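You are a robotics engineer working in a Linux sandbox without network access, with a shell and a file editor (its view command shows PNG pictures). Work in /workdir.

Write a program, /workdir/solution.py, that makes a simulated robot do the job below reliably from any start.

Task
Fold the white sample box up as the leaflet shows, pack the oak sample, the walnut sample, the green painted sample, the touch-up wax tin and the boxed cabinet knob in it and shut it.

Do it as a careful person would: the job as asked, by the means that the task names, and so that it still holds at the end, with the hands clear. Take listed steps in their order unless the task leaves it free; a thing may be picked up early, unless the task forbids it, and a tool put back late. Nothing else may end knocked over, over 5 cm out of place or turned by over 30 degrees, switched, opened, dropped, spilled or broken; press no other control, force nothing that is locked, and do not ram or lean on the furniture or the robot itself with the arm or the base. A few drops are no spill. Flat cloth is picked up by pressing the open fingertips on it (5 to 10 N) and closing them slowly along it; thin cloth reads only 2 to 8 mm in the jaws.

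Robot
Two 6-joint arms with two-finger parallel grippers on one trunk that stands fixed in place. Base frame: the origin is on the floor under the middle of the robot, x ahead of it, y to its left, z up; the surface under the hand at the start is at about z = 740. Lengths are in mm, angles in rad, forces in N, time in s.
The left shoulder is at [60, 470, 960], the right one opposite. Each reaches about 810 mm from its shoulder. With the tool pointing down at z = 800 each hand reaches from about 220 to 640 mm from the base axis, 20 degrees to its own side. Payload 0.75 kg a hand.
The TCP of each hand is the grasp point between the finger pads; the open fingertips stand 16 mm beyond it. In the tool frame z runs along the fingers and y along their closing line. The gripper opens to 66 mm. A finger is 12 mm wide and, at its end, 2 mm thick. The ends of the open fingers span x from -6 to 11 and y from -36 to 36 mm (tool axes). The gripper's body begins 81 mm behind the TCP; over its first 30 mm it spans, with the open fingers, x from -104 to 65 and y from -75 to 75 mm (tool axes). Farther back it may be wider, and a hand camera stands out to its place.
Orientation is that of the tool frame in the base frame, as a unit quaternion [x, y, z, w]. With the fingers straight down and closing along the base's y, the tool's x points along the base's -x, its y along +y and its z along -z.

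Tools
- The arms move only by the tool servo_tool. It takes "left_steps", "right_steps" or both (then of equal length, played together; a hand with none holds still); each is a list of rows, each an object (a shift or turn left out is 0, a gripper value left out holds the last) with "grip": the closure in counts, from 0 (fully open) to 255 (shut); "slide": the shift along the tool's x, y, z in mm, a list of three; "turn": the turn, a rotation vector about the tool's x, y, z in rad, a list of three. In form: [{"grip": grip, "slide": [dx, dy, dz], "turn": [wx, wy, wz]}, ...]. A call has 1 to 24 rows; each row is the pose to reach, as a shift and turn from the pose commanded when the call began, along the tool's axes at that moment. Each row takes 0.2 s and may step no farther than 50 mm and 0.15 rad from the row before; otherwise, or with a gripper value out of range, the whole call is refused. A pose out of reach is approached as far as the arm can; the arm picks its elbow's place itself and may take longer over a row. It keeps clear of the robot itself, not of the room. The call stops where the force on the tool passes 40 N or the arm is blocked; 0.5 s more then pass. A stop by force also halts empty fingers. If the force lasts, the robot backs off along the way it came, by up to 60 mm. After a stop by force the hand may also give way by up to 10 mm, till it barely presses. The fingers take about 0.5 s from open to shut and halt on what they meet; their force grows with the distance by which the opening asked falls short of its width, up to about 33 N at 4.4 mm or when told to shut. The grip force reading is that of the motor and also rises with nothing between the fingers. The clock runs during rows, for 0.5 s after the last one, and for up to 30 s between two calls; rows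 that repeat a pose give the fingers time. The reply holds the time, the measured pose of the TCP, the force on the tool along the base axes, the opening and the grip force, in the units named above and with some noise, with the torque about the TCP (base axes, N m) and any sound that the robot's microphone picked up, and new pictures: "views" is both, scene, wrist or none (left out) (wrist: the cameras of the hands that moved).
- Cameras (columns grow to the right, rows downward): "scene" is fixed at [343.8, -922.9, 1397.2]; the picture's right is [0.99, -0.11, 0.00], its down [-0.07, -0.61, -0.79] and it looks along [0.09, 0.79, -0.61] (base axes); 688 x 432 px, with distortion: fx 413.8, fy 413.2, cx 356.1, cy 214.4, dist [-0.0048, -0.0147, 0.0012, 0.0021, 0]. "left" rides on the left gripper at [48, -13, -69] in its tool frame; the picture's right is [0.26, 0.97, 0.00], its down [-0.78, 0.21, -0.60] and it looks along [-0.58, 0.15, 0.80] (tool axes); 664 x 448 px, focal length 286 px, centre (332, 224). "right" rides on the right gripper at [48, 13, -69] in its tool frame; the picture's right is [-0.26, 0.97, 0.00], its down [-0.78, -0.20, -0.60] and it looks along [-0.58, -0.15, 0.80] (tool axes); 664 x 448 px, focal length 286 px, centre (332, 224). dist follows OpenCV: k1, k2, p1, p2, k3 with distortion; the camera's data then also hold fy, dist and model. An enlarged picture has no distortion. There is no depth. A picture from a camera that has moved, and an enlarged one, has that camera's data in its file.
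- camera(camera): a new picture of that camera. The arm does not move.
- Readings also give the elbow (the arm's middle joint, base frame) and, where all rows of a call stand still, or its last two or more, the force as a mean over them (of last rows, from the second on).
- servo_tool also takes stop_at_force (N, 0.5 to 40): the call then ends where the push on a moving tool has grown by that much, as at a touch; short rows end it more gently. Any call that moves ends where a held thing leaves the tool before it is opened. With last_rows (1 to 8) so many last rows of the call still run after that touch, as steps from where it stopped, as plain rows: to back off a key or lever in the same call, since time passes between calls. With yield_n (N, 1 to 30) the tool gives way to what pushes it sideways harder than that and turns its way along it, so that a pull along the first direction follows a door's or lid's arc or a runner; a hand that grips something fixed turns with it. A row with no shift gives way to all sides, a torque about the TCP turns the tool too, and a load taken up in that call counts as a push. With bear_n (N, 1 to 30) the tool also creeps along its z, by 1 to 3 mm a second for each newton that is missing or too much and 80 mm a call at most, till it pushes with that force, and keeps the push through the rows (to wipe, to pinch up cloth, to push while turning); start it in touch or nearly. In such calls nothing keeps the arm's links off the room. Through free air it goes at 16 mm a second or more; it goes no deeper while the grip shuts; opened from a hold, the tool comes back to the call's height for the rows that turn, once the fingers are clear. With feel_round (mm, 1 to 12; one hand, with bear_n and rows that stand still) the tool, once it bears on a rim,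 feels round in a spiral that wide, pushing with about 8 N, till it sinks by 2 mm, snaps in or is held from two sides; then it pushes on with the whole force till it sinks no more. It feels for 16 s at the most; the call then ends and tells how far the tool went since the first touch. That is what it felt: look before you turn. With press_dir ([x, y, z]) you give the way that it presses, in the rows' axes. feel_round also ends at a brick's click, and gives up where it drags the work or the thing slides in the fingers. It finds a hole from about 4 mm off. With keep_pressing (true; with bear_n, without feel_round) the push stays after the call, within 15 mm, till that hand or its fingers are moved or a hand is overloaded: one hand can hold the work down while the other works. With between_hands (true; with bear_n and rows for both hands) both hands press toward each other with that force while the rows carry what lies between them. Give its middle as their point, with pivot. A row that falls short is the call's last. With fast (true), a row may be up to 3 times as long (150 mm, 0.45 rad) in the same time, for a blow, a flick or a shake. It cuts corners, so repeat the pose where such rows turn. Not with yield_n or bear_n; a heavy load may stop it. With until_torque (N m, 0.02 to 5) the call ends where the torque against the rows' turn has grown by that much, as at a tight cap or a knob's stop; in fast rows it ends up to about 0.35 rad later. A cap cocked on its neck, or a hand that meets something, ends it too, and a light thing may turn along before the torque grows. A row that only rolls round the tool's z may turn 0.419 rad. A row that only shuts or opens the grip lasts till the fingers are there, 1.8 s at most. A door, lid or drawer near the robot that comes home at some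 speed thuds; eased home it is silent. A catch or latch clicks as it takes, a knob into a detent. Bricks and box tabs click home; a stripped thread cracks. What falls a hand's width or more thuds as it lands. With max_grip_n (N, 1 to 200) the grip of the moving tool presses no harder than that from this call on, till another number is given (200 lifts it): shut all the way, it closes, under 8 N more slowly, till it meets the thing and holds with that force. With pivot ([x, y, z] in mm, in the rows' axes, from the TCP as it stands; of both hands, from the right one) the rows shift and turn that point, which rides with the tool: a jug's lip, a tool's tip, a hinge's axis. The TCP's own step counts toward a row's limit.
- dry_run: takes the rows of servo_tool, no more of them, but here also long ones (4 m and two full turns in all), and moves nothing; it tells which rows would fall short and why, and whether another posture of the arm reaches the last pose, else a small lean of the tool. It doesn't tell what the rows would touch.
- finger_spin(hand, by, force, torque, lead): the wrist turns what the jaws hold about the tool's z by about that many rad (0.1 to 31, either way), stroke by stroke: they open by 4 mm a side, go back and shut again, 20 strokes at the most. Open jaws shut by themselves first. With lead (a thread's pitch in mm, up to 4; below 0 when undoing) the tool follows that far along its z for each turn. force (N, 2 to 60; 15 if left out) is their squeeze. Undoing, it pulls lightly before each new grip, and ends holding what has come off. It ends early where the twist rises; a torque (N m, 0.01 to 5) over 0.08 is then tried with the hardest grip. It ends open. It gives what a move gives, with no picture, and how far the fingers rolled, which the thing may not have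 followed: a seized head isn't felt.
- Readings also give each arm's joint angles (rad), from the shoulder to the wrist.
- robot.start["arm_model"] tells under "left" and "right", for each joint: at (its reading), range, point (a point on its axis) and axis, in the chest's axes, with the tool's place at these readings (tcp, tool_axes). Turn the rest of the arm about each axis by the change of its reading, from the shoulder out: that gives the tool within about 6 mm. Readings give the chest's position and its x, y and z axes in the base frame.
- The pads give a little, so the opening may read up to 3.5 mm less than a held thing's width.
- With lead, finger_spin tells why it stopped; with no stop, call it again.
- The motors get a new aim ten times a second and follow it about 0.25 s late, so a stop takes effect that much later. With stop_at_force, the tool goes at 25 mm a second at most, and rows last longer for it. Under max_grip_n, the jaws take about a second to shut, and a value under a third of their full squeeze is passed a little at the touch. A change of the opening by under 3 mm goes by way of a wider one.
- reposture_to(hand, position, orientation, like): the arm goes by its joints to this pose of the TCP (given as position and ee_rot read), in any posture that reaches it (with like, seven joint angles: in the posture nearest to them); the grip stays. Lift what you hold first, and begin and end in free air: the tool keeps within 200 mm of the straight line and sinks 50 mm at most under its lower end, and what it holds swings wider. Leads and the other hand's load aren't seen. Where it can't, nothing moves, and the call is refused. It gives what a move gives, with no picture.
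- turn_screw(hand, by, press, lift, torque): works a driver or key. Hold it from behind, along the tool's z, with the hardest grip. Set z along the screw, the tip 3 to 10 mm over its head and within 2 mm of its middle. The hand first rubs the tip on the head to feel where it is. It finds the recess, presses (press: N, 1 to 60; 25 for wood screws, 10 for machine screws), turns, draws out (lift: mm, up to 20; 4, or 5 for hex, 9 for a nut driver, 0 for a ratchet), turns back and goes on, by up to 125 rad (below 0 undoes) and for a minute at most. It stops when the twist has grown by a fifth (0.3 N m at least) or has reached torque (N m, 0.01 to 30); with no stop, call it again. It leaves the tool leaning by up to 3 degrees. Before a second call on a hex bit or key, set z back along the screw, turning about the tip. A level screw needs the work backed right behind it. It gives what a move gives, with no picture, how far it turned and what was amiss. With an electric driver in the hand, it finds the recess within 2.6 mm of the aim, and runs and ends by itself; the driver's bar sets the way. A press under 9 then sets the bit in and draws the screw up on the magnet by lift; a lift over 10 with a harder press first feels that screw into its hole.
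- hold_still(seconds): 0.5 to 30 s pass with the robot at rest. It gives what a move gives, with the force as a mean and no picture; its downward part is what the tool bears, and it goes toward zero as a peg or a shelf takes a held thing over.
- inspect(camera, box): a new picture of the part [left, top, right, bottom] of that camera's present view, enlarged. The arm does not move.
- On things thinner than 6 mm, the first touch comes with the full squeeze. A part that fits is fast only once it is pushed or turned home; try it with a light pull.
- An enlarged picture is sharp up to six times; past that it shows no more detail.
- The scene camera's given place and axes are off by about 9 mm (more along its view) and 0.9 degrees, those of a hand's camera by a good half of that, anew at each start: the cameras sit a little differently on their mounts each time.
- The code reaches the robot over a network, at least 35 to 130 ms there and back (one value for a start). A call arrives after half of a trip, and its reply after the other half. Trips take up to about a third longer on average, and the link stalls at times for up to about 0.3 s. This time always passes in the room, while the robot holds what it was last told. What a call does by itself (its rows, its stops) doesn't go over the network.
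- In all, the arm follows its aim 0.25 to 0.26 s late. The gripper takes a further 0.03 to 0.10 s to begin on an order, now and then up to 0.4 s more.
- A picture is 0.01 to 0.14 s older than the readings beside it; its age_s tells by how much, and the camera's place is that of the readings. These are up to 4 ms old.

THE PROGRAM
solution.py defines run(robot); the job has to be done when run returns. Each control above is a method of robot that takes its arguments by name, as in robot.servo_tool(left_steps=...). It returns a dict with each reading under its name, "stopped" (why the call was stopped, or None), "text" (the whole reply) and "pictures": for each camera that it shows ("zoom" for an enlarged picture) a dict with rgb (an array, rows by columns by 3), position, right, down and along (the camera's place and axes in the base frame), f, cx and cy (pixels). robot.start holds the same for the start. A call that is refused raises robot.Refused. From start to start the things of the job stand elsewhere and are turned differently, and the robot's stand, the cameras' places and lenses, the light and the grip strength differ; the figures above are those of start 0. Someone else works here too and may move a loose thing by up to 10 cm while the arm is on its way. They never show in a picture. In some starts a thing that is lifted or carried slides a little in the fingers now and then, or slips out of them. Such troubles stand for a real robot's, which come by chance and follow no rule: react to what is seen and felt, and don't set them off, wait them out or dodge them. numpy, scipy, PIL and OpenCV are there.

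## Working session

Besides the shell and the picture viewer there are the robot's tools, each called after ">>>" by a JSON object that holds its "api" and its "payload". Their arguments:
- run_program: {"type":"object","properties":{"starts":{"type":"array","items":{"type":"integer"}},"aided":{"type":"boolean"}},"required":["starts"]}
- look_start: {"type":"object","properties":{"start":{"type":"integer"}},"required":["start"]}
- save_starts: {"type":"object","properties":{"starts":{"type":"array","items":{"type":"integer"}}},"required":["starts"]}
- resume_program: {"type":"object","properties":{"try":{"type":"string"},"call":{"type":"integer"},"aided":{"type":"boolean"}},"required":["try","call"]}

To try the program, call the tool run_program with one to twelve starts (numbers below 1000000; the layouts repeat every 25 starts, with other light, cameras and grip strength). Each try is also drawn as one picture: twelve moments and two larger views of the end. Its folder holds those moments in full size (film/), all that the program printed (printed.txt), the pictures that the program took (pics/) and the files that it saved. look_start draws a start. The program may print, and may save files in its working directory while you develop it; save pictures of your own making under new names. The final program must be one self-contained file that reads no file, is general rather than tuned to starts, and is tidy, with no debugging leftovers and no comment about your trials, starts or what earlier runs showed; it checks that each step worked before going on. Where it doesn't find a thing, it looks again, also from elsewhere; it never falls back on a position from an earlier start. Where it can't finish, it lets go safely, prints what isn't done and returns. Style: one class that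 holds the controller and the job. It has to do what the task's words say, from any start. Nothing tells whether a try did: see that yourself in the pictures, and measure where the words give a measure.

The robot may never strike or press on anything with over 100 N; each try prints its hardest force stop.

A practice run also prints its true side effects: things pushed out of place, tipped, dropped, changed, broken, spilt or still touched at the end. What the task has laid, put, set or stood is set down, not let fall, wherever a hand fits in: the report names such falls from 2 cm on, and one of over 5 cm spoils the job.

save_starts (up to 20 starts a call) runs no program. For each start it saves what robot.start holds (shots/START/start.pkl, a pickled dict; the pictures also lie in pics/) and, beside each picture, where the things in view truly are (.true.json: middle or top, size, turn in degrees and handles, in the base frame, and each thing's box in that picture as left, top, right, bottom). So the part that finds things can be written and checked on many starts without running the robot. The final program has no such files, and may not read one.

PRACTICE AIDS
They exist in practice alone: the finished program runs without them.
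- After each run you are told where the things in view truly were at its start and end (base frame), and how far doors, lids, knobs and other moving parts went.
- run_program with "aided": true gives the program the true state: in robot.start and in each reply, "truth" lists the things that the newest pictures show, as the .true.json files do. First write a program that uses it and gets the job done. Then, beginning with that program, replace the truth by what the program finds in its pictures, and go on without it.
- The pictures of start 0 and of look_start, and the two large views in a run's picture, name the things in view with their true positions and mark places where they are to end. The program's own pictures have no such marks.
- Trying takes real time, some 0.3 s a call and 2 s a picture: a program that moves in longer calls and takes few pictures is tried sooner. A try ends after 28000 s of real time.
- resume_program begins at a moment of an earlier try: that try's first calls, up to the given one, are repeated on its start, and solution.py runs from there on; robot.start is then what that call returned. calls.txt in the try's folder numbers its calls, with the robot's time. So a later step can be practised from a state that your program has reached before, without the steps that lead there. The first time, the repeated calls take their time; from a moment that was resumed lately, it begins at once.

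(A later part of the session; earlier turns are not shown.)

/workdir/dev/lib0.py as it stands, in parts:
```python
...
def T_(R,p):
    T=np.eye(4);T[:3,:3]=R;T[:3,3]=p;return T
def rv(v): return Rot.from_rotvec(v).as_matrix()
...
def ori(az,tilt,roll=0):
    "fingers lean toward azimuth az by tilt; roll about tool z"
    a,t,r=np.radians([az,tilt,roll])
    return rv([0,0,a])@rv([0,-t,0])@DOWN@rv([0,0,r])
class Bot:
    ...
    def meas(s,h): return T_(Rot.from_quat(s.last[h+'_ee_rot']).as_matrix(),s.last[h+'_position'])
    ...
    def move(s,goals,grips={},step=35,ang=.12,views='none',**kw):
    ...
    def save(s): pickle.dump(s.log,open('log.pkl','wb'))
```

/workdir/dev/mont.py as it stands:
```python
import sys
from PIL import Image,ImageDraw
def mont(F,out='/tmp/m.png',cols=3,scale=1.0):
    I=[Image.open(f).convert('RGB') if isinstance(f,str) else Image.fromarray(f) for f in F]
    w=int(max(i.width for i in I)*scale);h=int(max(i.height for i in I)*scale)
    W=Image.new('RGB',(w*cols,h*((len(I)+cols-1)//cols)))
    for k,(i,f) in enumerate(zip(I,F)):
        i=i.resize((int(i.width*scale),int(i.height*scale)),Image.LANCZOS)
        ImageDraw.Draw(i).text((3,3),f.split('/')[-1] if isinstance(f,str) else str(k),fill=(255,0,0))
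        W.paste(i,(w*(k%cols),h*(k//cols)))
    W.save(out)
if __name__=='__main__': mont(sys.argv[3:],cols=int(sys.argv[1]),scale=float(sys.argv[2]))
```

View /tmp/m.png

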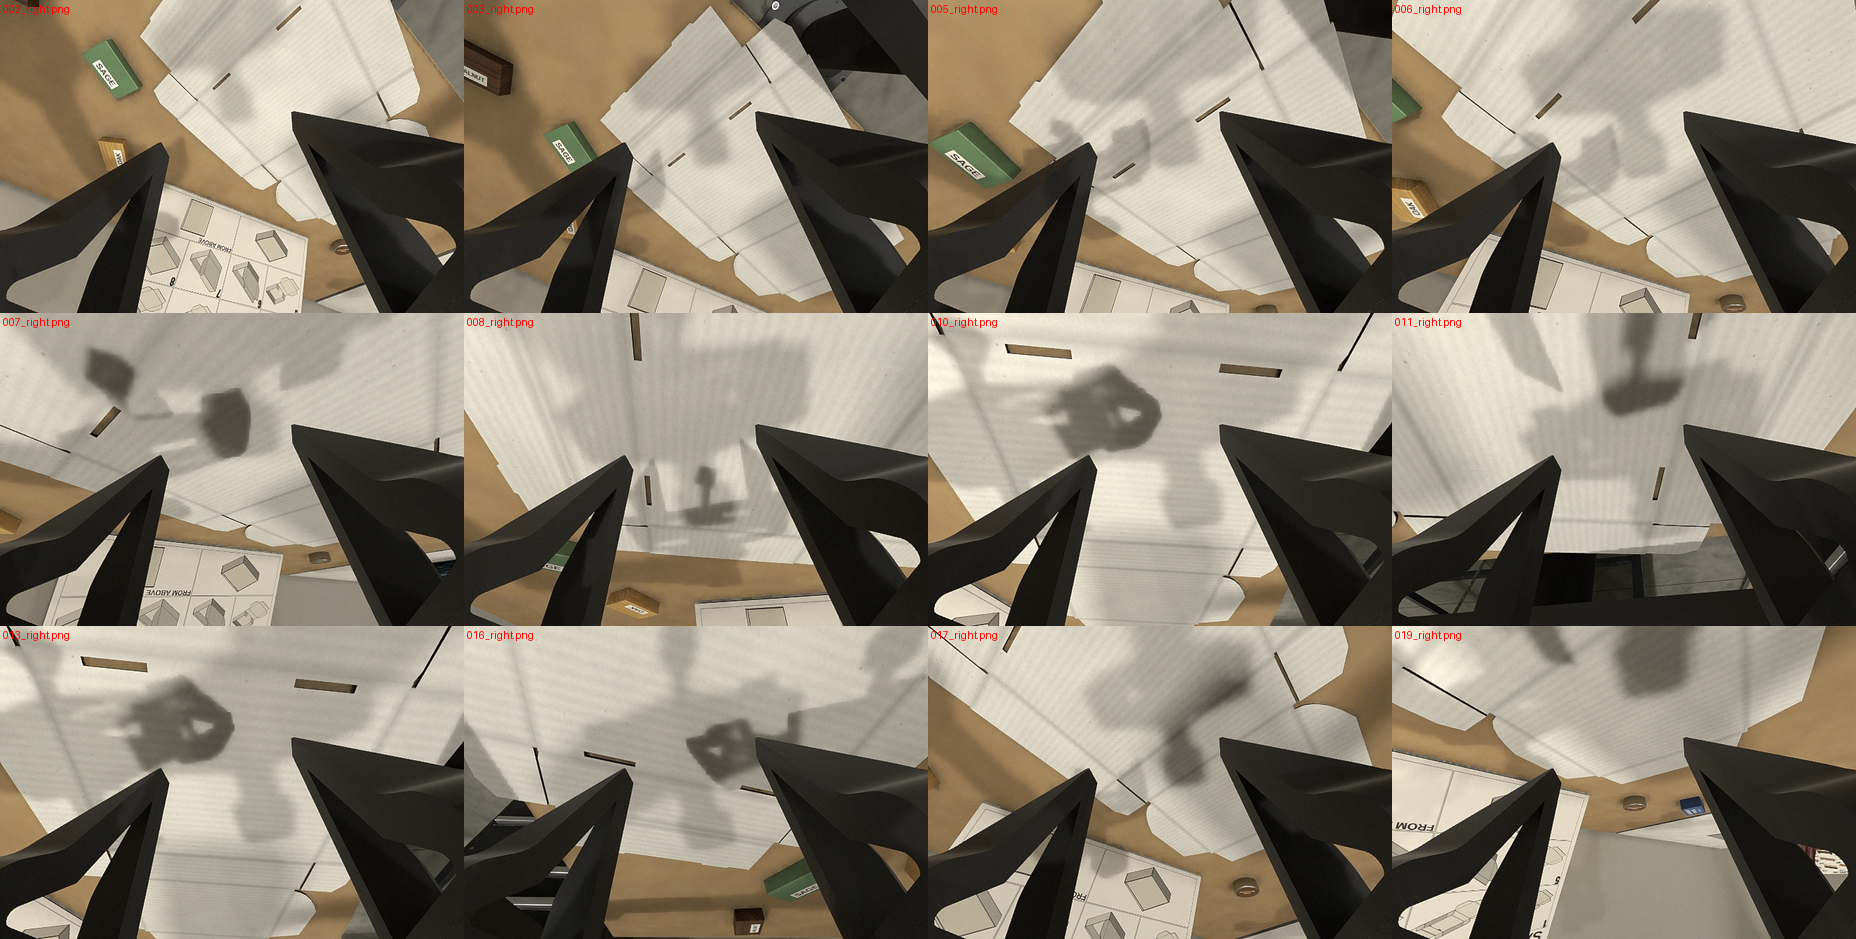

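```bash
cd /workdir; cat > /tmp/a.py <<'E'
import json,pickle,numpy as np,cv2
c,a=pickle.load(open('dev/blankposes.pkl','rb'))[4]
def rect(n,S=2.4):
    J=json.load(open(f'runs/003_start4/pics/{n}_zoom.json'));im=cv2.imread(f'runs/003_start4/pics/{n}_zoom.png')
    v,u=np.meshgrid(np.arange(-240,400,1/S),np.arange(-200,200,1/S))
    P=np.stack([c[0]+np.cos(a)*u-np.sin(a)*v,c[1]+np.sin(a)*u+np.cos(a)*v,743+0*u],-1)-J['position']
    z=P@J['along'];x=P@J['right']/z*J['f']+J['cx']-.5;y=P@J['down']/z*J['f']+J['cy']-.5
    o=cv2.remap(im,x.astype('f4'),y.astype('f4'),cv2.INTER_CUBIC)
    for k in range(-200,400,50):
        cv2.line(o,(int((k+240)*S),0),(int((k+240)*S),2000),(255,0,0),1);cv2.putText(o,str(k),(int((k+240)*S),15),0,.5,(0,0,255))
        cv2.line(o,(0,int((k+200)*S)),(2000,int((k+200)*S)),(255,0,0),1);cv2.putText(o,str(k),(0,int((k+200)*S)),0,.5,(0,0,255))
    return o
cv2.imwrite('/tmp/m.png',rect('006'))
E
python3 /tmp/a.py
```

```text
(no output)
```

View /tmp/m.png

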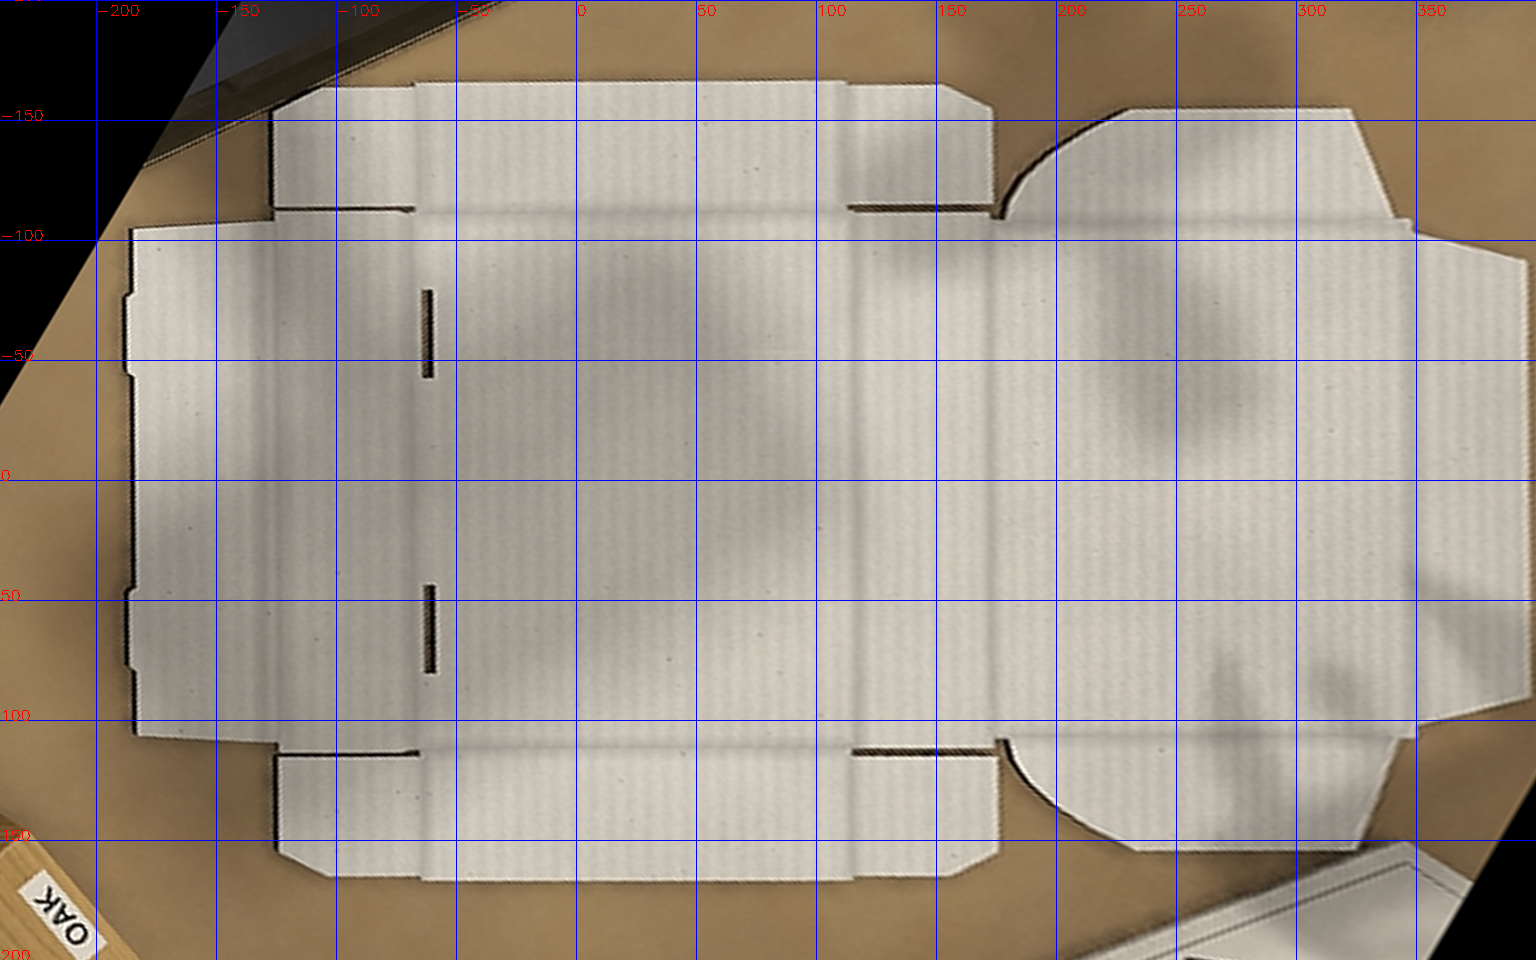

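```bash
cd /workdir; python3 dev/mont.py 4 0.7 $(for i in $(seq 9 24); do echo shots/$i/pics/000_scene.png; done)
```

```text
(no output)
```

View /tmp/m.png

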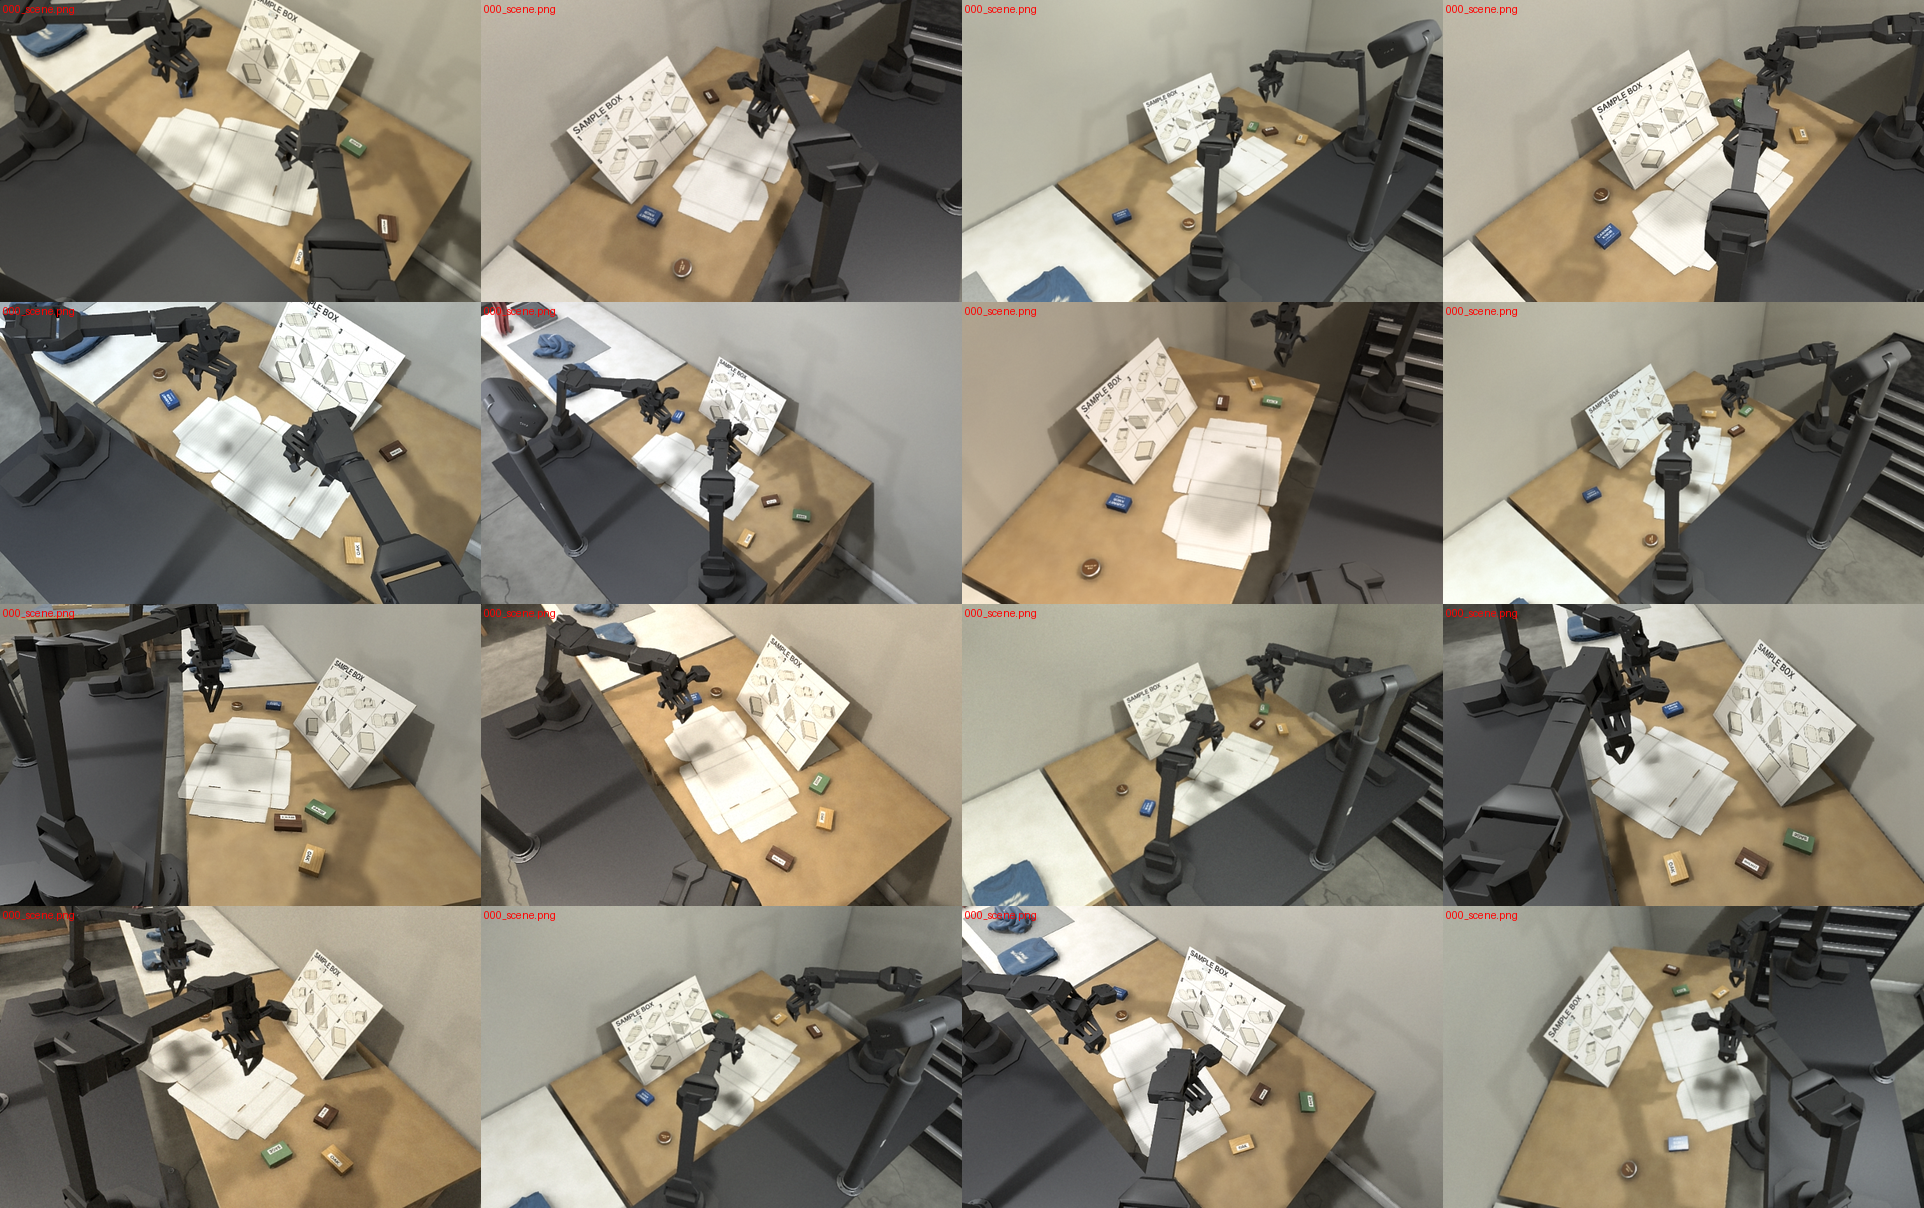

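```bash
cd /workdir; cat > /tmp/a.py <<'E'
import pickle,numpy as np
from scipy.spatial.transform import Rotation as Rot
np.set_printoptions(precision=3,suppress=True,linewidth=200)
for s in (0,1,4,15):
  d=pickle.load(open(f'shots/{s}/start.pkl','rb'))
  for h in('left','right'):
    m=d['arm_model'][h]
    P=np.array(m['point']+[m['tcp']]);A=np.array(m['axis']);R=np.array(m['tool_axes']).T
    for i in range(7):
        if i==2: continue
        Q=Rot.from_rotvec(-A[i]/np.linalg.norm(A[i])*m['at'][i]).as_matrix()
        P[i+1:]=(P[i+1:]-P[i])@Q.T+P[i];A[i+1:]=A[i+1:]@Q.T;R=Q@R
    print(s,h,P[3:].ravel().round(2))
    if s==0: print(A,R)
    p=d['pictures'][h];Rt=Rot.from_quat(d[h+'_ee_rot']).as_matrix()
    print('  cam',Rt.T@(p['position']-d[h+'_position']),Rt.T@p['right'],Rt.T@p['down'],Rt.T@p['along'])
E
python3 /tmp/a.py
python3 - <<'E'
import cv2,numpy as np
o=[]
for h in('left','right'):
    I=np.array([cv2.imread(f'/workdir/shots/{s}/pics/000_{h}.png') for s in range(25)])
    o.append(np.vstack([I.mean(0),I.min(0)]))
cv2.imwrite('/tmp/m.png',np.hstack(o))
E
```

```text
0 left [119.59 470.04 299.97 119.59 470.04 499.95 119.53 470.03 599.93 119.46 470.   704.76 119.4  470.   799.69]
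[[ 0.  0. -1.]
 [ 0.  1.  0.]
 [ 0.  0.  0.]
 [ 0.  1.  0.]
 [-0.  0. -1.]
 [ 0.  1. -0.]
 [-0.  0. -1.]] [[ 1.     0.001 -0.001]
 [-0.001  1.    -0.   ]
 [ 0.001  0.     1.   ]]
  cam [ 47.794 -11.9   -68.986] [0.258 0.966 0.002] [-0.775  0.208 -0.597] [-0.578  0.153  0.802]
0 right [ 119.55 -469.97  299.99  119.53 -470.    499.97  119.51 -470.04  600.    119.51 -470.04  704.73  119.5  -470.03  799.75]
[[ 0.  0.  1.]
 [-0.  1.  0.]
 [ 0.  0.  0.]
 [-0.  1.  0.]
 [-0.  0.  1.]
 [-0.  1. -0.]
 [-0.  0.  1.]] [[ 1.    -0.001 -0.001]
 [ 0.001  1.     0.   ]
 [ 0.001 -0.     1.   ]]
  cam [ 47.898  13.194 -69.183] [-0.256  0.967 -0.001] [-0.775 -0.206 -0.597] [-0.577 -0.152  0.802]
1 left [119.58 470.03 300.04 119.58 470.03 500.05 119.53 469.99 600.03 119.57 469.97 704.86 119.44 470.   799.79]
  cam [ 48.553 -12.602 -69.185] [ 0.258  0.966 -0.   ] [-0.776  0.207 -0.596] [-0.576  0.154  0.803]
1 right [ 119.57 -469.97  299.99  119.61 -470.03  499.93  119.57 -470.01  599.92  119.5  -470.03  704.65  119.41 -470.02  799.67]
  cam [ 48.3    12.695 -69.171] [-0.256  0.967  0.001] [-0.777 -0.205 -0.596] [-0.576 -0.153  0.803]
4 left [119.49 470.01 299.96 119.42 470.01 499.94 119.48 470.   599.95 119.46 469.99 704.68 119.33 469.98 799.69]
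  cam [ 47.022 -12.799 -68.996] [ 0.257  0.966 -0.   ] [-0.775  0.206 -0.597] [-0.577  0.154  0.802]
4 right [ 119.56 -470.04  300.02  119.53 -469.98  499.96  119.61 -470.06  599.98  119.61 -469.98  704.7   119.53 -470.02  799.72]
  cam [ 47.5    12.807 -68.931] [-0.254  0.967 -0.001] [-0.776 -0.204 -0.597] [-0.578 -0.151  0.802]
15 left [119.56 469.94 299.99 119.51 470.   500.02 119.56 469.96 599.96 119.6  469.99 704.7  119.48 470.05 799.73]
  cam [ 47.359 -12.284 -69.209] [ 0.256  0.967 -0.   ] [-0.777  0.206 -0.595] [-0.575  0.153  0.804]
15 right [ 119.58 -469.98  300.04  119.61 -469.95  500.02  119.63 -470.02  599.97  119.56 -469.99  704.69  119.51 -470.02  799.71]
  cam [ 47.127  12.897 -69.295] [-0.256  0.967 -0.001] [-0.777 -0.206 -0.595] [-0.575 -0.151  0.804][ WARN:0@0.584] global loadsave.cpp:1063 imwrite_ Unsupported depth image for selected encoder is fallbacked to CV_8U.
```

View /tmp/m.png

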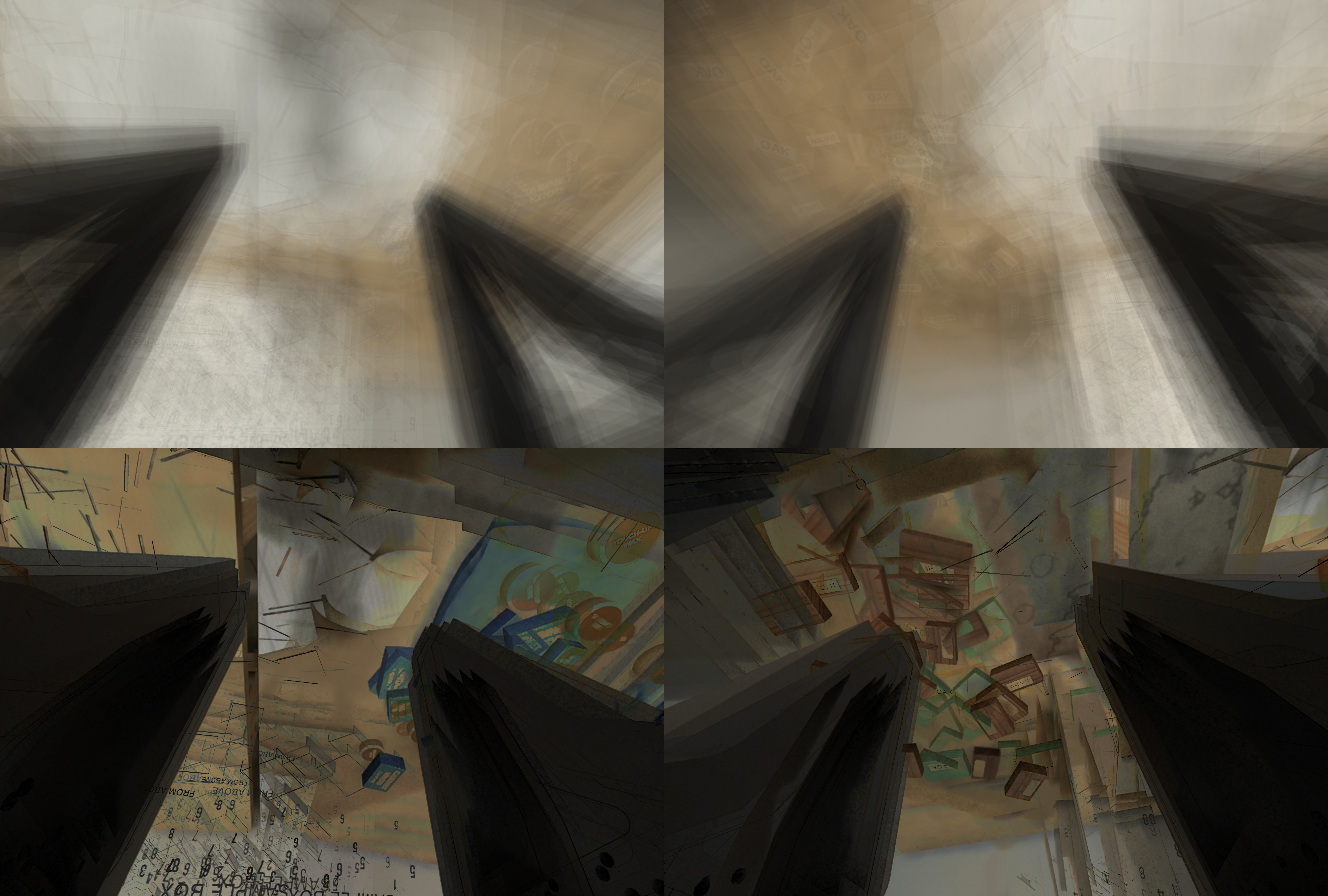

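```bash
cd /workdir; cat > dev/kin.py <<'E'
SH={'left':np.array([60.,470,960]),'right':np.array([60.,-470,960])}
SG={'left':np.array([-1,1,1,-1,1,-1.]),'right':np.ones(6)}
LIM=np.array([[-3.054,3.054],[-1.815,1.222],[.035,3.107],[-3.054,3.054],[-1.833,2.199],[-3.054,3.054]])
def Rz(a): c,s=np.cos(a),np.sin(a);return np.array([[c,-s,0],[s,c,0],[0,0,1.]])
def Ry(a): c,s=np.cos(a),np.sin(a);return np.array([[c,0,s],[0,1.,0],[-s,0,c]])
def Rx(a): c,s=np.cos(a),np.sin(a);return np.array([[1.,0,0],[0,c,-s],[0,s,c]])
def joints(r,h): return np.array(r[h+'_joint angles'])[[0,1,3,4,5,6]]*SG[h]
def fk(h,q,full=False):
    R1=Rz(q[0]);R2=R1@Ry(q[1]);e=SH[h]+R2@[59.55,0,300];R3=R2@Ry(q[2]);w=e+300*R3[:,2]
    R4=R3@Rz(q[3]);R5=R4@Ry(q[4]);R=R5@Rz(q[5]);T=T_(R,w+199.7*R[:,2])
    if full: return T,np.array([SH[h],SH[h],e,w,w,w]),np.array([[0,0,1],R1[:,1],R1[:,1],R3[:,2],R4[:,1],R[:,2]])
    return T
def ik(h,T,flip=False):
    w=T[:3,3]-199.7*T[:3,2]-SH[h];q1=np.arctan2(w[1],w[0]);r=np.hypot(w[0],w[1]);d=np.linalg.norm(w)
    a=np.hypot(59.55,300);o=np.arctan2(59.55,300)
    c=(d*d-a*a-300**2)/(2*a*300)
    if abs(c)>1: return None
    b=np.arccos(c);q2=np.arctan2(r,w[2])-np.arctan2(300*np.sin(b),a+300*np.cos(b))-o;q3=b+o
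    M=(Rz(q1)@Ry(q2+q3)).T@T[:3,:3]
    q5=np.arccos(np.clip(M[2,2],-1,1));s=-1 if flip else 1
    return np.array([q1,q2,q3,np.arctan2(s*M[1,2],s*M[0,2]),s*q5,np.arctan2(s*M[2,1],-s*M[2,0])])
E
cat dev/lib0.py dev/kin.py > solution.py; cat >> solution.py <<'E'
def run(robot):
    b=Bot(robot)
    rng=np.random.default_rng(1)
    park={'left':T_(ori(0,0),[350,480,1000]),'right':T_(ori(0,0),[350,-480,1000])}
    b.move(park,views='scene')
    for h,sg in(('right',1),('left',-1)):
        n=0
        while n<22:
            p=np.array([rng.uniform(290,500),-sg*rng.uniform(-60,300),rng.uniform(800,930)])
            az=np.degrees(np.arctan2(*(p-SH[h])[1::-1]))
            da=rng.uniform(-60,60)
            T=T_(ori(az+da,rng.uniform(-10,35),da+rng.uniform(-80,80)),p)
            q=ik(h,T)
            if q is None or q[2]<.6 or q[4]<.3 or abs(q[3])>1.2 or q[1]>1.1: continue
            n+=1
            r=b.move({h:T},views='wrist',ang=.14)
            if r['stopped']: print(r['stopped']);b.cmd[h]=b.meas(h)
        b.move({h:park[h]})
    b.save()
E
```

```text
(no output)
```

>>> {"api": "run_program", "payload": {"starts": [13,10]}}

```text
start 13: the program ran to its end; ended at 112 s after 48 calls; force stops 0; side effects: none; picture: runs/005_start13/film.png
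truly, at the start (base frame, mm): white sample box middle [402.0, -26.0, 741.0], turned 0.0 degrees; oak sample middle [318.0, -321.0, 749.0], turned 34.0 degrees; white sample box inside top [402.0, -24.0, 743.0], turned 0.0 degrees; walnut sample middle [674.0, -273.0, 749.0], turned -25.0 degrees; green painted sample middle [477.0, -297.0, 749.0], turned 20.0 degrees; touch-up wax tin middle [464.0, 543.0, 750.0], turned -27.0 degrees; boxed cabinet knob middle [399.0, 433.0, 752.0], turned 70.0 degrees; white sample box left front ear middle [263.0, -143.0, 741.0], turned to -0.0 degrees (shut 90.0, open 0.0); white sample box front wall middle [402.0, -145.0, 741.0], turned to -0.0 degrees (shut 90.0, open 0.0); white sample box wall top middle [402.0, -176.0, 741.0], turned to -0.0 degrees (shut 90.0, open 0.0); white sample box lid middle [402.0, 208.0, 741.0], turned to 0.0 degrees (shut 90.0, open 0.0); white sample box inner wall middle [402.0, -206.0, 741.0], turned to -0.0 degrees (shut 90.0, open 0.0); white sample box left lid wing middle [274.0, 211.0, 741.0], turned to 0.0 degrees (shut 90.0, open 0.0); white sample box left side middle [263.0, -26.0, 741.0], turned to 0.0 degrees (shut 90.0, open 0.0); white sample box back wall middle [402.0, 94.0, 741.0], turned to -0.0 degrees (shut 90.0, open 0.0); white sample box lid flap middle [402.0, 317.0, 741.0], turned to 0.0 degrees (shut 90.0, open 0.0)
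truly, at the end (base frame, mm): white sample box middle [402.0, -26.0, 741.0], turned 0.0 degrees; oak sample middle [318.0, -321.0, 749.0], turned 34.0 degrees; white sample box inside top [402.0, -24.0, 743.0], turned 0.0 degrees; walnut sample middle [674.0, -273.0, 749.0], turned -25.0 degrees; green painted sample middle [477.0, -297.0, 749.0], turned 20.0 degrees; touch-up wax tin middle [464.0, 543.0, 750.0], turned -27.0 degrees; boxed cabinet knob middle [399.0, 433.0, 752.0], turned 70.0 degrees; white sample box left back ear middle [263.0, 92.0, 741.0], turned to 0.0 degrees (shut 90.0, open 0.0); white sample box left lid wing middle [274.0, 211.0, 741.0], turned to 0.0 degrees (shut 90.0, open 0.0); white sample box back wall middle [402.0, 94.0, 741.0], turned to -0.0 degrees (shut 90.0, open 0.0); white sample box lid middle [402.0, 208.0, 741.0], turned to 0.0 degrees (shut 90.0, open 0.0); white sample box left side middle [263.0, -26.0, 741.0], turned to 0.0 degrees (shut 90.0, open 0.0); white sample box lid flap middle [402.0, 317.0, 741.0], turned to 0.0 degrees (shut 90.0, open 0.0); white sample box right lid wing middle [531.0, 211.0, 741.0], turned to 0.0 degrees (shut 90.0, open 0.0); white sample box right back ear middle [541.0, 92.0, 741.0], turned to 0.0 degrees (shut 90.0, open 0.0); white sample box left front ear middle [263.0, -143.0, 741.0], turned to -0.0 degrees (shut 90.0, open 0.0)
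truly, parts that move: white sample box left front ear turns from 90 (shut) to 0 (open) degrees: -0 at the start, -0 to -0 on the way, -0 at the end; white sample box front wall turns from 90 (shut) to 0 (open) degrees: -0 at the start, -0 to -0 on the way, -0 at the end; white sample box wall top turns from 90 (shut) to 0 (open) degrees: -0 at the start, -0 to -0 on the way, -0 at the end; white sample box lid turns from 90 (shut) to 0 (open) degrees: 0 at the start, 0 to 0 on the way, 0 at the end; white sample box inner wall turns from 90 (shut) to 0 (open) degrees: -0 at the start, -0 to -0 on the way, -0 at the end; white sample box left lid wing turns from 90 (shut) to 0 (open) degrees: 0 at the start, 0 to 0 on the way, 0 at the end; white sample box left side turns from 90 (shut) to 0 (open) degrees: 0 at the start, 0 to 0 on the way, 0 at the end; white sample box back wall turns from 90 (shut) to 0 (open) degrees: -0 at the start, -0 to -0 on the way, -0 at the end

start 10: the program ran to its end; ended at 115 s after 48 calls; force stops 0; side effects: none; picture: runs/005_start10/film.png
truly, at the start (base frame, mm): white sample box middle [444.0, -9.0, 741.0], turned 5.0 degrees; oak sample middle [312.0, -323.0, 749.0], turned 54.0 degrees; white sample box inside top [444.0, -7.0, 743.0], turned 5.0 degrees; walnut sample middle [694.0, -153.0, 749.0], turned 145.0 degrees; green painted sample middle [490.0, -295.0, 749.0], turned 178.0 degrees; touch-up wax tin middle [386.0, 504.0, 750.0], turned -71.0 degrees; boxed cabinet knob middle [565.0, 423.0, 752.0], turned 4.0 degrees; white sample box left front ear middle [315.0, -138.0, 741.0], turned to -0.0 degrees (shut 90.0, open 0.0); white sample box left side middle [305.0, -21.0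, 741.0], turned to 0.0 degrees (shut 90.0, open 0.0); white sample box front wall middle [454.0, -128.0, 741.0], turned to -0.0 degrees (shut 90.0, open 0.0); white sample box left back ear middle [295.0, 96.0, 741.0], turned to 0.0 degrees (shut 90.0, open 0.0); white sample box wall top middle [457.0, -158.0, 741.0], turned to -0.0 degrees (shut 90.0, open 0.0); white sample box left lid wing middle [296.0, 216.0, 741.0], turned to 0.0 degrees (shut 90.0, open 0.0); white sample box inner wall middle [459.0, -189.0, 741.0], turned to -0.0 degrees (shut 90.0, open 0.0); white sample box back wall middle [434.0, 110.0, 741.0], turned to -0.0 degrees (shut 90.0, open 0.0); white sample box lid middle [424.0, 224.0, 741.0], turned to 0.0 degrees (shut 90.0, open 0.0)
truly, at the end (base frame, mm): white sample box middle [444.0, -9.0, 741.0], turned 5.0 degrees; oak sample middle [312.0, -323.0, 749.0], turned 54.0 degrees; white sample box inside top [444.0, -7.0, 743.0], turned 5.0 degrees; walnut sample middle [694.0, -153.0, 749.0], turned 145.0 degrees; green painted sample middle [490.0, -295.0, 749.0], turned 178.0 degrees; touch-up wax tin middle [386.0, 504.0, 750.0], turned -71.0 degrees; boxed cabinet knob middle [565.0, 423.0, 752.0], turned 4.0 degrees; white sample box left back ear middle [295.0, 96.0, 741.0], turned to 0.0 degrees (shut 90.0, open 0.0); white sample box left lid wing middle [296.0, 216.0, 741.0], turned to 0.0 degrees (shut 90.0, open 0.0); white sample box left side middle [305.0, -21.0, 741.0], turned to 0.0 degrees (shut 90.0, open 0.0); white sample box back wall middle [434.0, 110.0, 741.0], turned to -0.0 degrees (shut 90.0, open 0.0); white sample box lid middle [424.0, 224.0, 741.0], turned to 0.0 degrees (shut 90.0, open 0.0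); white sample box lid flap middle [415.0, 333.0, 741.0], turned to 0.0 degrees (shut 90.0, open 0.0); white sample box left front ear middle [315.0, -138.0, 741.0], turned to -0.0 degrees (shut 90.0, open 0.0); white sample box right lid wing middle [552.0, 238.0, 741.0], turned to 0.0 degrees (shut 90.0, open 0.0); white sample box right back ear middle [572.0, 120.0, 741.0], turned to 0.0 degrees (shut 90.0, open 0.0)
truly, parts that move: white sample box left front ear turns from 90 (shut) to 0 (open) degrees: -0 at the start, -0 to -0 on the way, -0 at the end; white sample box left side turns from 90 (shut) to 0 (open) degrees: 0 at the start, 0 to 0 on the way, 0 at the end; white sample box front wall turns from 90 (shut) to 0 (open) degrees: -0 at the start, -0 to -0 on the way, -0 at the end; white sample box left back ear turns from 90 (shut) to 0 (open) degrees: 0 at the start, 0 to 0 on the way, 0 at the end; white sample box wall top turns from 90 (shut) to 0 (open) degrees: -0 at the start, -0 to -0 on the way, -0 at the end; white sample box left lid wing turns from 90 (shut) to 0 (open) degrees: 0 at the start, 0 to 0 on the way, 0 at the end; white sample box inner wall turns from 90 (shut) to 0 (open) degrees: -0 at the start, -0 to -0 on the way, -0 at the end; white sample box back wall turns from 90 (shut) to 0 (open) degrees: -0 at the start, -0 to -0 on the way, -0 at the end
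```

```bash
cd /workdir; cat > dev/vis0.py <<'E'
exec(open('/workdir/dev/lib0.py').read());exec(open('/workdir/dev/kin.py').read())
import cv2,sys
sys.path.insert(0,'/workdir/dev')
from mont import mont
HALF=np.array([(0,-206),(44,-206),(46,-209.3),(77,-209.3),(79,-206),(105.5,-206),(109,-153.5),(109,-146.5),(113,-146.5),(113,-91.5),(114.5,-91.5),(114.5,-148),(154.5,-148),(164.5,-128),(164.5,-90),(166.5,-90),(166.5,90),(164.5,90),(164.5,128),(154.5,148),(114.5,148),(114.5,90),(111.5,90),(111.5,146.5),(108.5,146.5),(108.5,152),(120,157),(131,167),(141,181),(154.5,207),(154.5,297),(108.5,314.5),(108.5,320),(102.5,321),(91,368),(0,368)],float)
SLOT=np.array([(43,-87.2),(43,-82),(80,-82),(80,-87.2)],float)
def outline(half=HALF,slot=SLOT,step=5):
    P=[];N=[];I=[];F=[]
    segs=[(half[i],half[i+1]) for i in range(len(half)-1)]+[(slot[i],slot[(i+1)%4]) for i in range(4)]
    for k,(a,b) in enumerate(segs):
        L=np.linalg.norm(b-a)
        if L<4.5: continue
        n=max(1,int(L/step));d=(b-a)/L
        for t in (np.arange(n)+.5)/n:
            for s in(1,-1):
                p=a+(b-a)*t;P.append([s*p[0],p[1],3]);N.append([s*d[1],-d[0],0]);I.append(k);F.append(t)
    return np.array(P),np.array(N),np.array(I),np.array(F)
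def camT(p): 
    R=np.array([p['right'],p['down'],p['along']]).T;u,_,v=np.linalg.svd(R);return T_(u@v,p['position'])
def proj(C,p,X):
    Y=(X-C[:3,3])@C[:3,:3];z=np.maximum(Y[...,2],1)
    return np.stack([Y[...,0]/z*p['f']+p['cx']-.5,Y[...,1]/z*p['f']+p['cy']-.5],-1)
def samp(im,xy): return cv2.remap(im,xy[...,0].astype('f4'),xy[...,1].astype('f4'),cv2.INTER_LINEAR,borderMode=cv2.BORDER_REPLICATE)
def edges(p,C,X,N,mask,rng):
    im=p['rgb'].astype('f4');H,W=mask.shape
    x=proj(C,p,X);t=proj(C,p,X+np.cross(N,[0,0,1]))-x;o=proj(C,p,X+N)-x
    n=np.stack([t[:,1],-t[:,0]],-1);n/=np.linalg.norm(n,axis=1,keepdims=True)+1e-9;n*=np.sign((n*o).sum(1))[:,None]
    s=np.arange(-rng-3,rng+3.01,.5);xy=x[:,None]+n[:,None]*s[None,:,None]
    tt=np.stack([n[:,1],-n[:,0]],-1)[:,None]
    v=sum(samp(im,xy+k*tt) for k in(-1.5,0,1.5))/3
    bad=(samp(mask.astype('f4'),xy)>0)|(xy[...,0]<1)|(xy[...,0]>W-2)|(xy[...,1]<1)|(xy[...,1]>H-2)
    B=v[...,2]+8;ratio=B/(v[...,0]+8)
    g=(B[:,4:-8]-B[:,8:-4])/B[:,1:-11]
    ok=(ratio[:,:-12]>.72)&~bad[:,:-12]&~bad[:,12:]&(B[:,1:-11]>60)
    sc=np.where(ok,np.minimum(g,1),0)*(1-.4*np.abs(s[6:-6])/rng)
    k=np.clip(sc.argmax(1),1,sc.shape[1]-2);i=np.arange(len(X))
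    d=(B[:,5:-7]-B[:,7:-5])
    for _ in range(3):
        k=np.clip(k+np.stack([d[i,k-1],d[i,k],d[i,k+1]]).argmax(0)-1,1,sc.shape[1]-2)
    a,b,c=d[i,k-1],d[i,k],d[i,k+1];off=s[6:-6][k]+.5*np.clip((a-c)/(2*(a-2*b+c)-1e-6),-1,1)
    good=(sc.max(1)>.2)&~bad[:,len(s)//2]&((X-C[:3,3])@C[:3,2]>20)
    return good,x+n*off[:,None],n
def pert(C,d,c): 
    R=rv(d[:3]);return T_(R@C[:3,:3],R@(C[:3,3]-c)+c+d[3:])
def fitcam(p,C0,c,X,N,mask):
    d=np.zeros(6);sig=np.array([.06]*3+[8]*3)
    for rng in(35,35,25,25,15,15,8,8,4,3,3):
        good,y,n=edges(p,pert(C0,d,c),X,N,mask,rng)
        f=lambda d:((proj(pert(C0,d,c),p,X[good])-y[good])*n[good]).sum(1)
        for it in range(4):
            r=f(d);J=np.stack([(f(d+np.eye(6)[k]*sig*1e-3)-r)*1e3 for k in range(6)],1)
            s=rng/6;w=1/(1+(r/s)**2)/s**2/3
            A=J.T@(J*w[:,None])+np.eye(6)
            d=d-sig*np.linalg.solve(A,J.T@(w*r)+d/sig)
    return d,np.sqrt(np.diag(np.linalg.inv(A)))*sig,good,y,n,f(d)
def blankT(s):
    c,a=pickle.load(open('/workdir/dev/blankposes.pkl','rb'))[s%25];return T_(Rz(a),[*c,740])
def measT(r,h): return T_(Rot.from_quat(r[h+'_ee_rot']).as_matrix(),r[h+'_position'])
E
cat > /tmp/a.py <<'E'
exec(open('/workdir/dev/vis0.py').read())
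out={}
for run,s in(('005_start13',13),('005_start10',10),('004_start0',0)):
  L=pickle.load(open(f'runs/{run}/log.pkl','rb'));B=blankT(s);P,N,I,F=outline();X=P@B[:3,:3].T+B[:3,3];N=N@B[:3,:3].T
  for h in('right','left'):
    R=[l['reply'] for l in L if h in l['reply']['pictures'] and l['reply'][h+'_opening']>60]
    if not R: continue
    mask=cv2.dilate((np.percentile([r['pictures'][h]['rgb'].max(2) for r in R],80,axis=0)<95).astype('u1'),np.ones((5,5)))
    ims=[];out[s,h]=[]
    for r in R:
        p=r['pictures'][h];c=np.array(r[h+'_position'])
        d,sd,good,y,n,res=fitcam(p,camT(p),c,X,N,mask)
        if s==13: print(h,c,np.degrees(joints(r,h)).round(),np.degrees(d[:3]),d[3:],sd[3:],good.sum(),'%.2f'%(np.abs(res)<1).mean())
        C=pert(camT(p),d,c);im=p['rgb'].copy()
        for x in proj(C,p,X): cv2.circle(im,tuple(np.round(np.clip(x,-9,999)).astype(int).tolist()),1,(255,0,0),-1)
        ims.append(im);out[s,h].append(dict(r={k:v for k,v in r.items() if k!='pictures'},C0=camT(p),C=C,good=good,y=y,n=n,res=res,p={k:p[k] for k in('f','cx','cy')}))
    if s==13 and h=='right': mont(ims[:12],cols=4,scale=.7)
pickle.dump(out,open('/tmp/fits.pkl','wb'))
E
python3 /tmp/a.py
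```

```text
right [ 394.2 -282.8  820.3] [ 27.  19. 114.   5.  45. -17.] [ 0.2 -0.  -3.4] [-2.8  0.4 -4. ] [0.7 0.2 0.6] 129 0.94
right [463.9 -89.1 872.1] [ 51.  39.  71. -24.  62.  23.] [ 1.7 -0.3 -3. ] [-3.3  1.  -5.5] [0.9 0.8 2. ] 90 0.94
right [ 359.  -220.6  835.6] [ 39.  22. 106.   1.  57. -16.] [-0.1 -0.7 -3.5] [-3.1 -0.  -4.2] [0.2 0.1 0.2] 230 0.99
right [332.5 -36.8 898.8] [60. 28. 82. -7. 60. 82.] [ 1.5 -0.2 -3.3] [-4.4  5.6 -5. ] [0.4 0.4 0.3] 217 0.98
right [ 490.2 -200.6  869.9] [32. 38. 70.  1. 75. 75.] [ 0.5 -0.8 -3.8] [-2.5  5.  -4.5] [0.8 1.2 0.8] 94 0.99
right [396.4  15.7 879.9] [52. 44. 58. 12. 65. 60.] [ 0.8  0.5 -3.5] [-5.1  4.9 -3.4] [0.7 0.7 0.5] 127 0.93
right [ 301.5 -130.6  856.3] [ 62.  17. 111. -23.  45.  79.] [ 2.  -0.1 -3.1] [-4.1  4.9 -5.2] [0.1 0.2 0.4] 171 0.95
right [412.8 -33.8 908.8] [51. 36. 67.  0. 65. 41.] [ 1.2  0.2 -3.3] [-4.2  3.  -4.8] [0.7 0.6 0.4] 163 0.95
right [ 322.7 -232.2  887.3] [ 42.   9. 114.  -1.  59.  48.] [ 0.9 -0.6 -3.6] [-3.6  3.5 -3.9] [0.6 1.9 1.3] 88 0.92
right [331.3  26.5 910.8] [ 54.  33.  75.  27.  56. -24.] [-0.4  1.3 -3.3] [-3.5  0.3 -5.8] [0.4 0.6 0.5] 183 0.98
right [349.7  54.1 884.8] [ 56.  39.  70.  18.  49. -48.] [ 0.1  1.2 -3.3] [-1.4  0.3 -6.2] [0.4 0.3 0.2] 185 0.96
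right [ 335.  -166.4  900.8] [49. 17. 98. -3. 67. -1.] [ 0.3 -0.7 -3.6] [-3.5  0.6 -4.8] [0.3 0.2 0.3] 269 1.00
right [477.1 -93.2 877. ] [ 48.  41.  66. -19.  66.  80.] [ 2. -1. -3.] [-2.2  5.  -5.7] [0.8 0.4 0.6] 119 0.93
right [ 463.2 -254.5  880.5] [ 34.  16. 108. -23.  38. -24.] [ 1.7 -0.3 -3. ] [-0.9  0.3 -3.3] [0.7 0.3 1.4] 194 1.00
right [ 314.5 -167.1  848.1] [ 45.  12. 121.  19.  32. -31.] [ 0.2  0.6 -3.4] [-2.4  0.5 -4.7] [0.2 0.1 0.2] 236 0.99
right [ 468.9 -166.2  905.3] [ 38.  26.  85.  -6.  56. -44.] [ 0.9 -0.2 -3.6] [-0.9 -0.5 -4.4] [0.4 0.2 0.4] 230 0.93
right [436.7  11.9 849.5] [53. 47. 60. -5. 54. -5.] [ 1.3  0.8 -3.1] [-3.2 -1.  -3.3] [1.4 1.1 3.2] 118 0.99
right [ 413.7 -239.1  891.7] [ 34.  14. 106.  -3.  51. -18.] [ 0.7 -0.1 -3.5] [-1.9  0.7 -3.3] [0.8 0.4 0.5] 153 0.95
right [314.1 -14.5 837.8] [62. 39. 75. -2. 63. 13.] [ 0.7 -0.2 -3.5] [-4.2  0.4 -5.4] [0.2 0.2 0.2] 207 0.90
right [ 489.8 -218.3  891.6] [26. 25. 89. 12. 54. 57.] [ 1.   0.3 -3.7] [-1.6  5.5 -3.2] [1.6 1.4 1.6] 94 1.00
right [ 434.3 -121.6  811.5] [ 43.  42.  74.   1.  65. -59.] [-0.2 -0.7 -3.6] [-0.8 -1.6 -4.6] [0.2 0.1 0.1] 203 0.90
right [ 395.8 -218.7  834.6] [ 33.  19. 111.  13.  40. -69.] [-0.   0.1 -3.6] [-0.6 -0.7 -4.8] [0.2 0.1 0.1] 330 1.00
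left [329.9  84.6 830. ] [-57.  30.  93.   7.  52.  69.] [-2.8  4.3  5.9] [3.2 8.3 3.5] [0.3 0.2 0.5] 175 0.97
left [418.4 191.6 859.2] [-37.  24.  97.  -4.  53.  74.] [-4.4  3.3  5.5] [2.7 6.4 5.7] [0.4 0.3 0.2] 244 0.96
left [331.5 292.5 898.7] [-29.  -7. 134. -12.  36.  -6.] [-4.1  2.6  6. ] [-0.7  6.2  5.6] [0.5 0.4 1.1] 155 0.99
left [448.4 102.1 827.8] [-41.  50.  56.  -7.  81. -27.] [-3.6  3.6  4.1] [-0.7  5.1  8.2] [0.6 0.6 0.5] 81 0.90
left [502.2  36.2 897.4] [-47.  42.  61.   8.  54.  15.] [-3.9  4.1  4.1] [ 2.5 13.3  2.4] [1.1 1.  2.2] 73 0.95
left [366.2 212.  800. ] [-40.  23. 113.  -1.  38.  -2.] [-3.   2.8  6.8] [0.7 9.2 4.5] [0.3 0.9 0.7] 135 0.92
left [318.1  23.  872.7] [-58.  24.  97. -11.  35.  27.] [-2.7  4.4  5.6] [ 7.4 10.8  4.7] [0.5 0.7 0.3] 179 0.99
left [466.8 202.9 877.6] [-28.  20. 103. -21.  37. -20.] [-4.4  2.9  5.5] [2.9 9.5 8.2] [0.9 1.1 0.4] 124 0.98
left [308.5 286.4 869.9] [-42.  -3. 134.  14.  38.   2.] [-3.3  2.8  6.5] [-4.1 10.1  1.3] [0.2 0.2 0.3] 247 0.91
left [299.6  11.2 888.1] [-63.  39.  63.   0.  80.  72.] [-2.7  5.2  3.9] [2.5 6.1 5.4] [0.5 0.6 0.6] 122 1.00
left [321.8 122.  813.4] [-54.  28. 100.   2.  51. -60.] [-2.   4.   6.3] [-1.5  5.8  5.9] [0.1 0.2 0.2] 179 0.94
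left [303.3   6.7 824.8] [-63.  36.  82.   2.  52.  72.] [-2.4  4.8  5.4] [5.8 8.6 4.6] [0.3 0.4 0.4] 138 0.99
left [408.5 134.2 852.3] [-52.  34.  82.  22.  67. 175.] [-3.   4.6  5.7] [-2.7  7.2 -0.9] [0.7 0.6 0.3] 100 0.98
left [408.7 134.  852.8] [-52.  34.  82.  23.  67. 175.] [-2.9  4.6  5.7] [-2.6  7.5 -1.2] [0.7 0.6 0.3] 101 0.99
left [408.3 207.  956.6] [-49.  27.  78.  27.  92. 149.] [-3.3  4.6  4.4] [-3.5  2.7 -2.7] [2.3 3.6 0.9] 90 0.99
left [292.4  80.1 829. ] [-66.  28.  98.  20.  51. 116.] [-0.6  2.2  5.5] [-0.9  6.   4.6] [2.5 1.8 3. ] 66 0.95
left [366.8 120.7 897.6] [-57.  29.  82.  20.  75. 131.] [-2.5  5.   4.9] [-1.8  4.6 -0.9] [1.1 1.3 1.2] 90 0.98
left [390.5 120.  887.6] [-54.  36.  72.  19.  82. 147.] [-2.9  5.1  4.7] [-0.5  4.   0. ] [1.4 1.5 0.8] 92 0.99
left [225.9 164.8 814.4] [-76.  26. 111.  29.  64.  94.] [-0.4  4.6  7.4] [-1.7 10.4  1.1] [1.4 0.3 0.9] 76 0.89
left [226.8 161.6 813.5] [-75.  25. 111.  28.  62. 105.] [-0.4  4.8  7.4] [-1.5  9.5  1.2] [1.2 0.3 0.8] 75 0.89
left [251.5 143.7 832.7] [-77.  41.  88.  34.  93. 112.] [-0.6  5.1  7. ] [-2.4 10.4 -2.8] [0.7 0.3 0.4] 87 0.89
left [265.8 137.4 843.6] [-76.  44.  83.  36.  97.  84.] [-1.6  4.7  6.5] [-1.9 13.  -1.7] [1.1 1.  3.8] 55 0.98
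```

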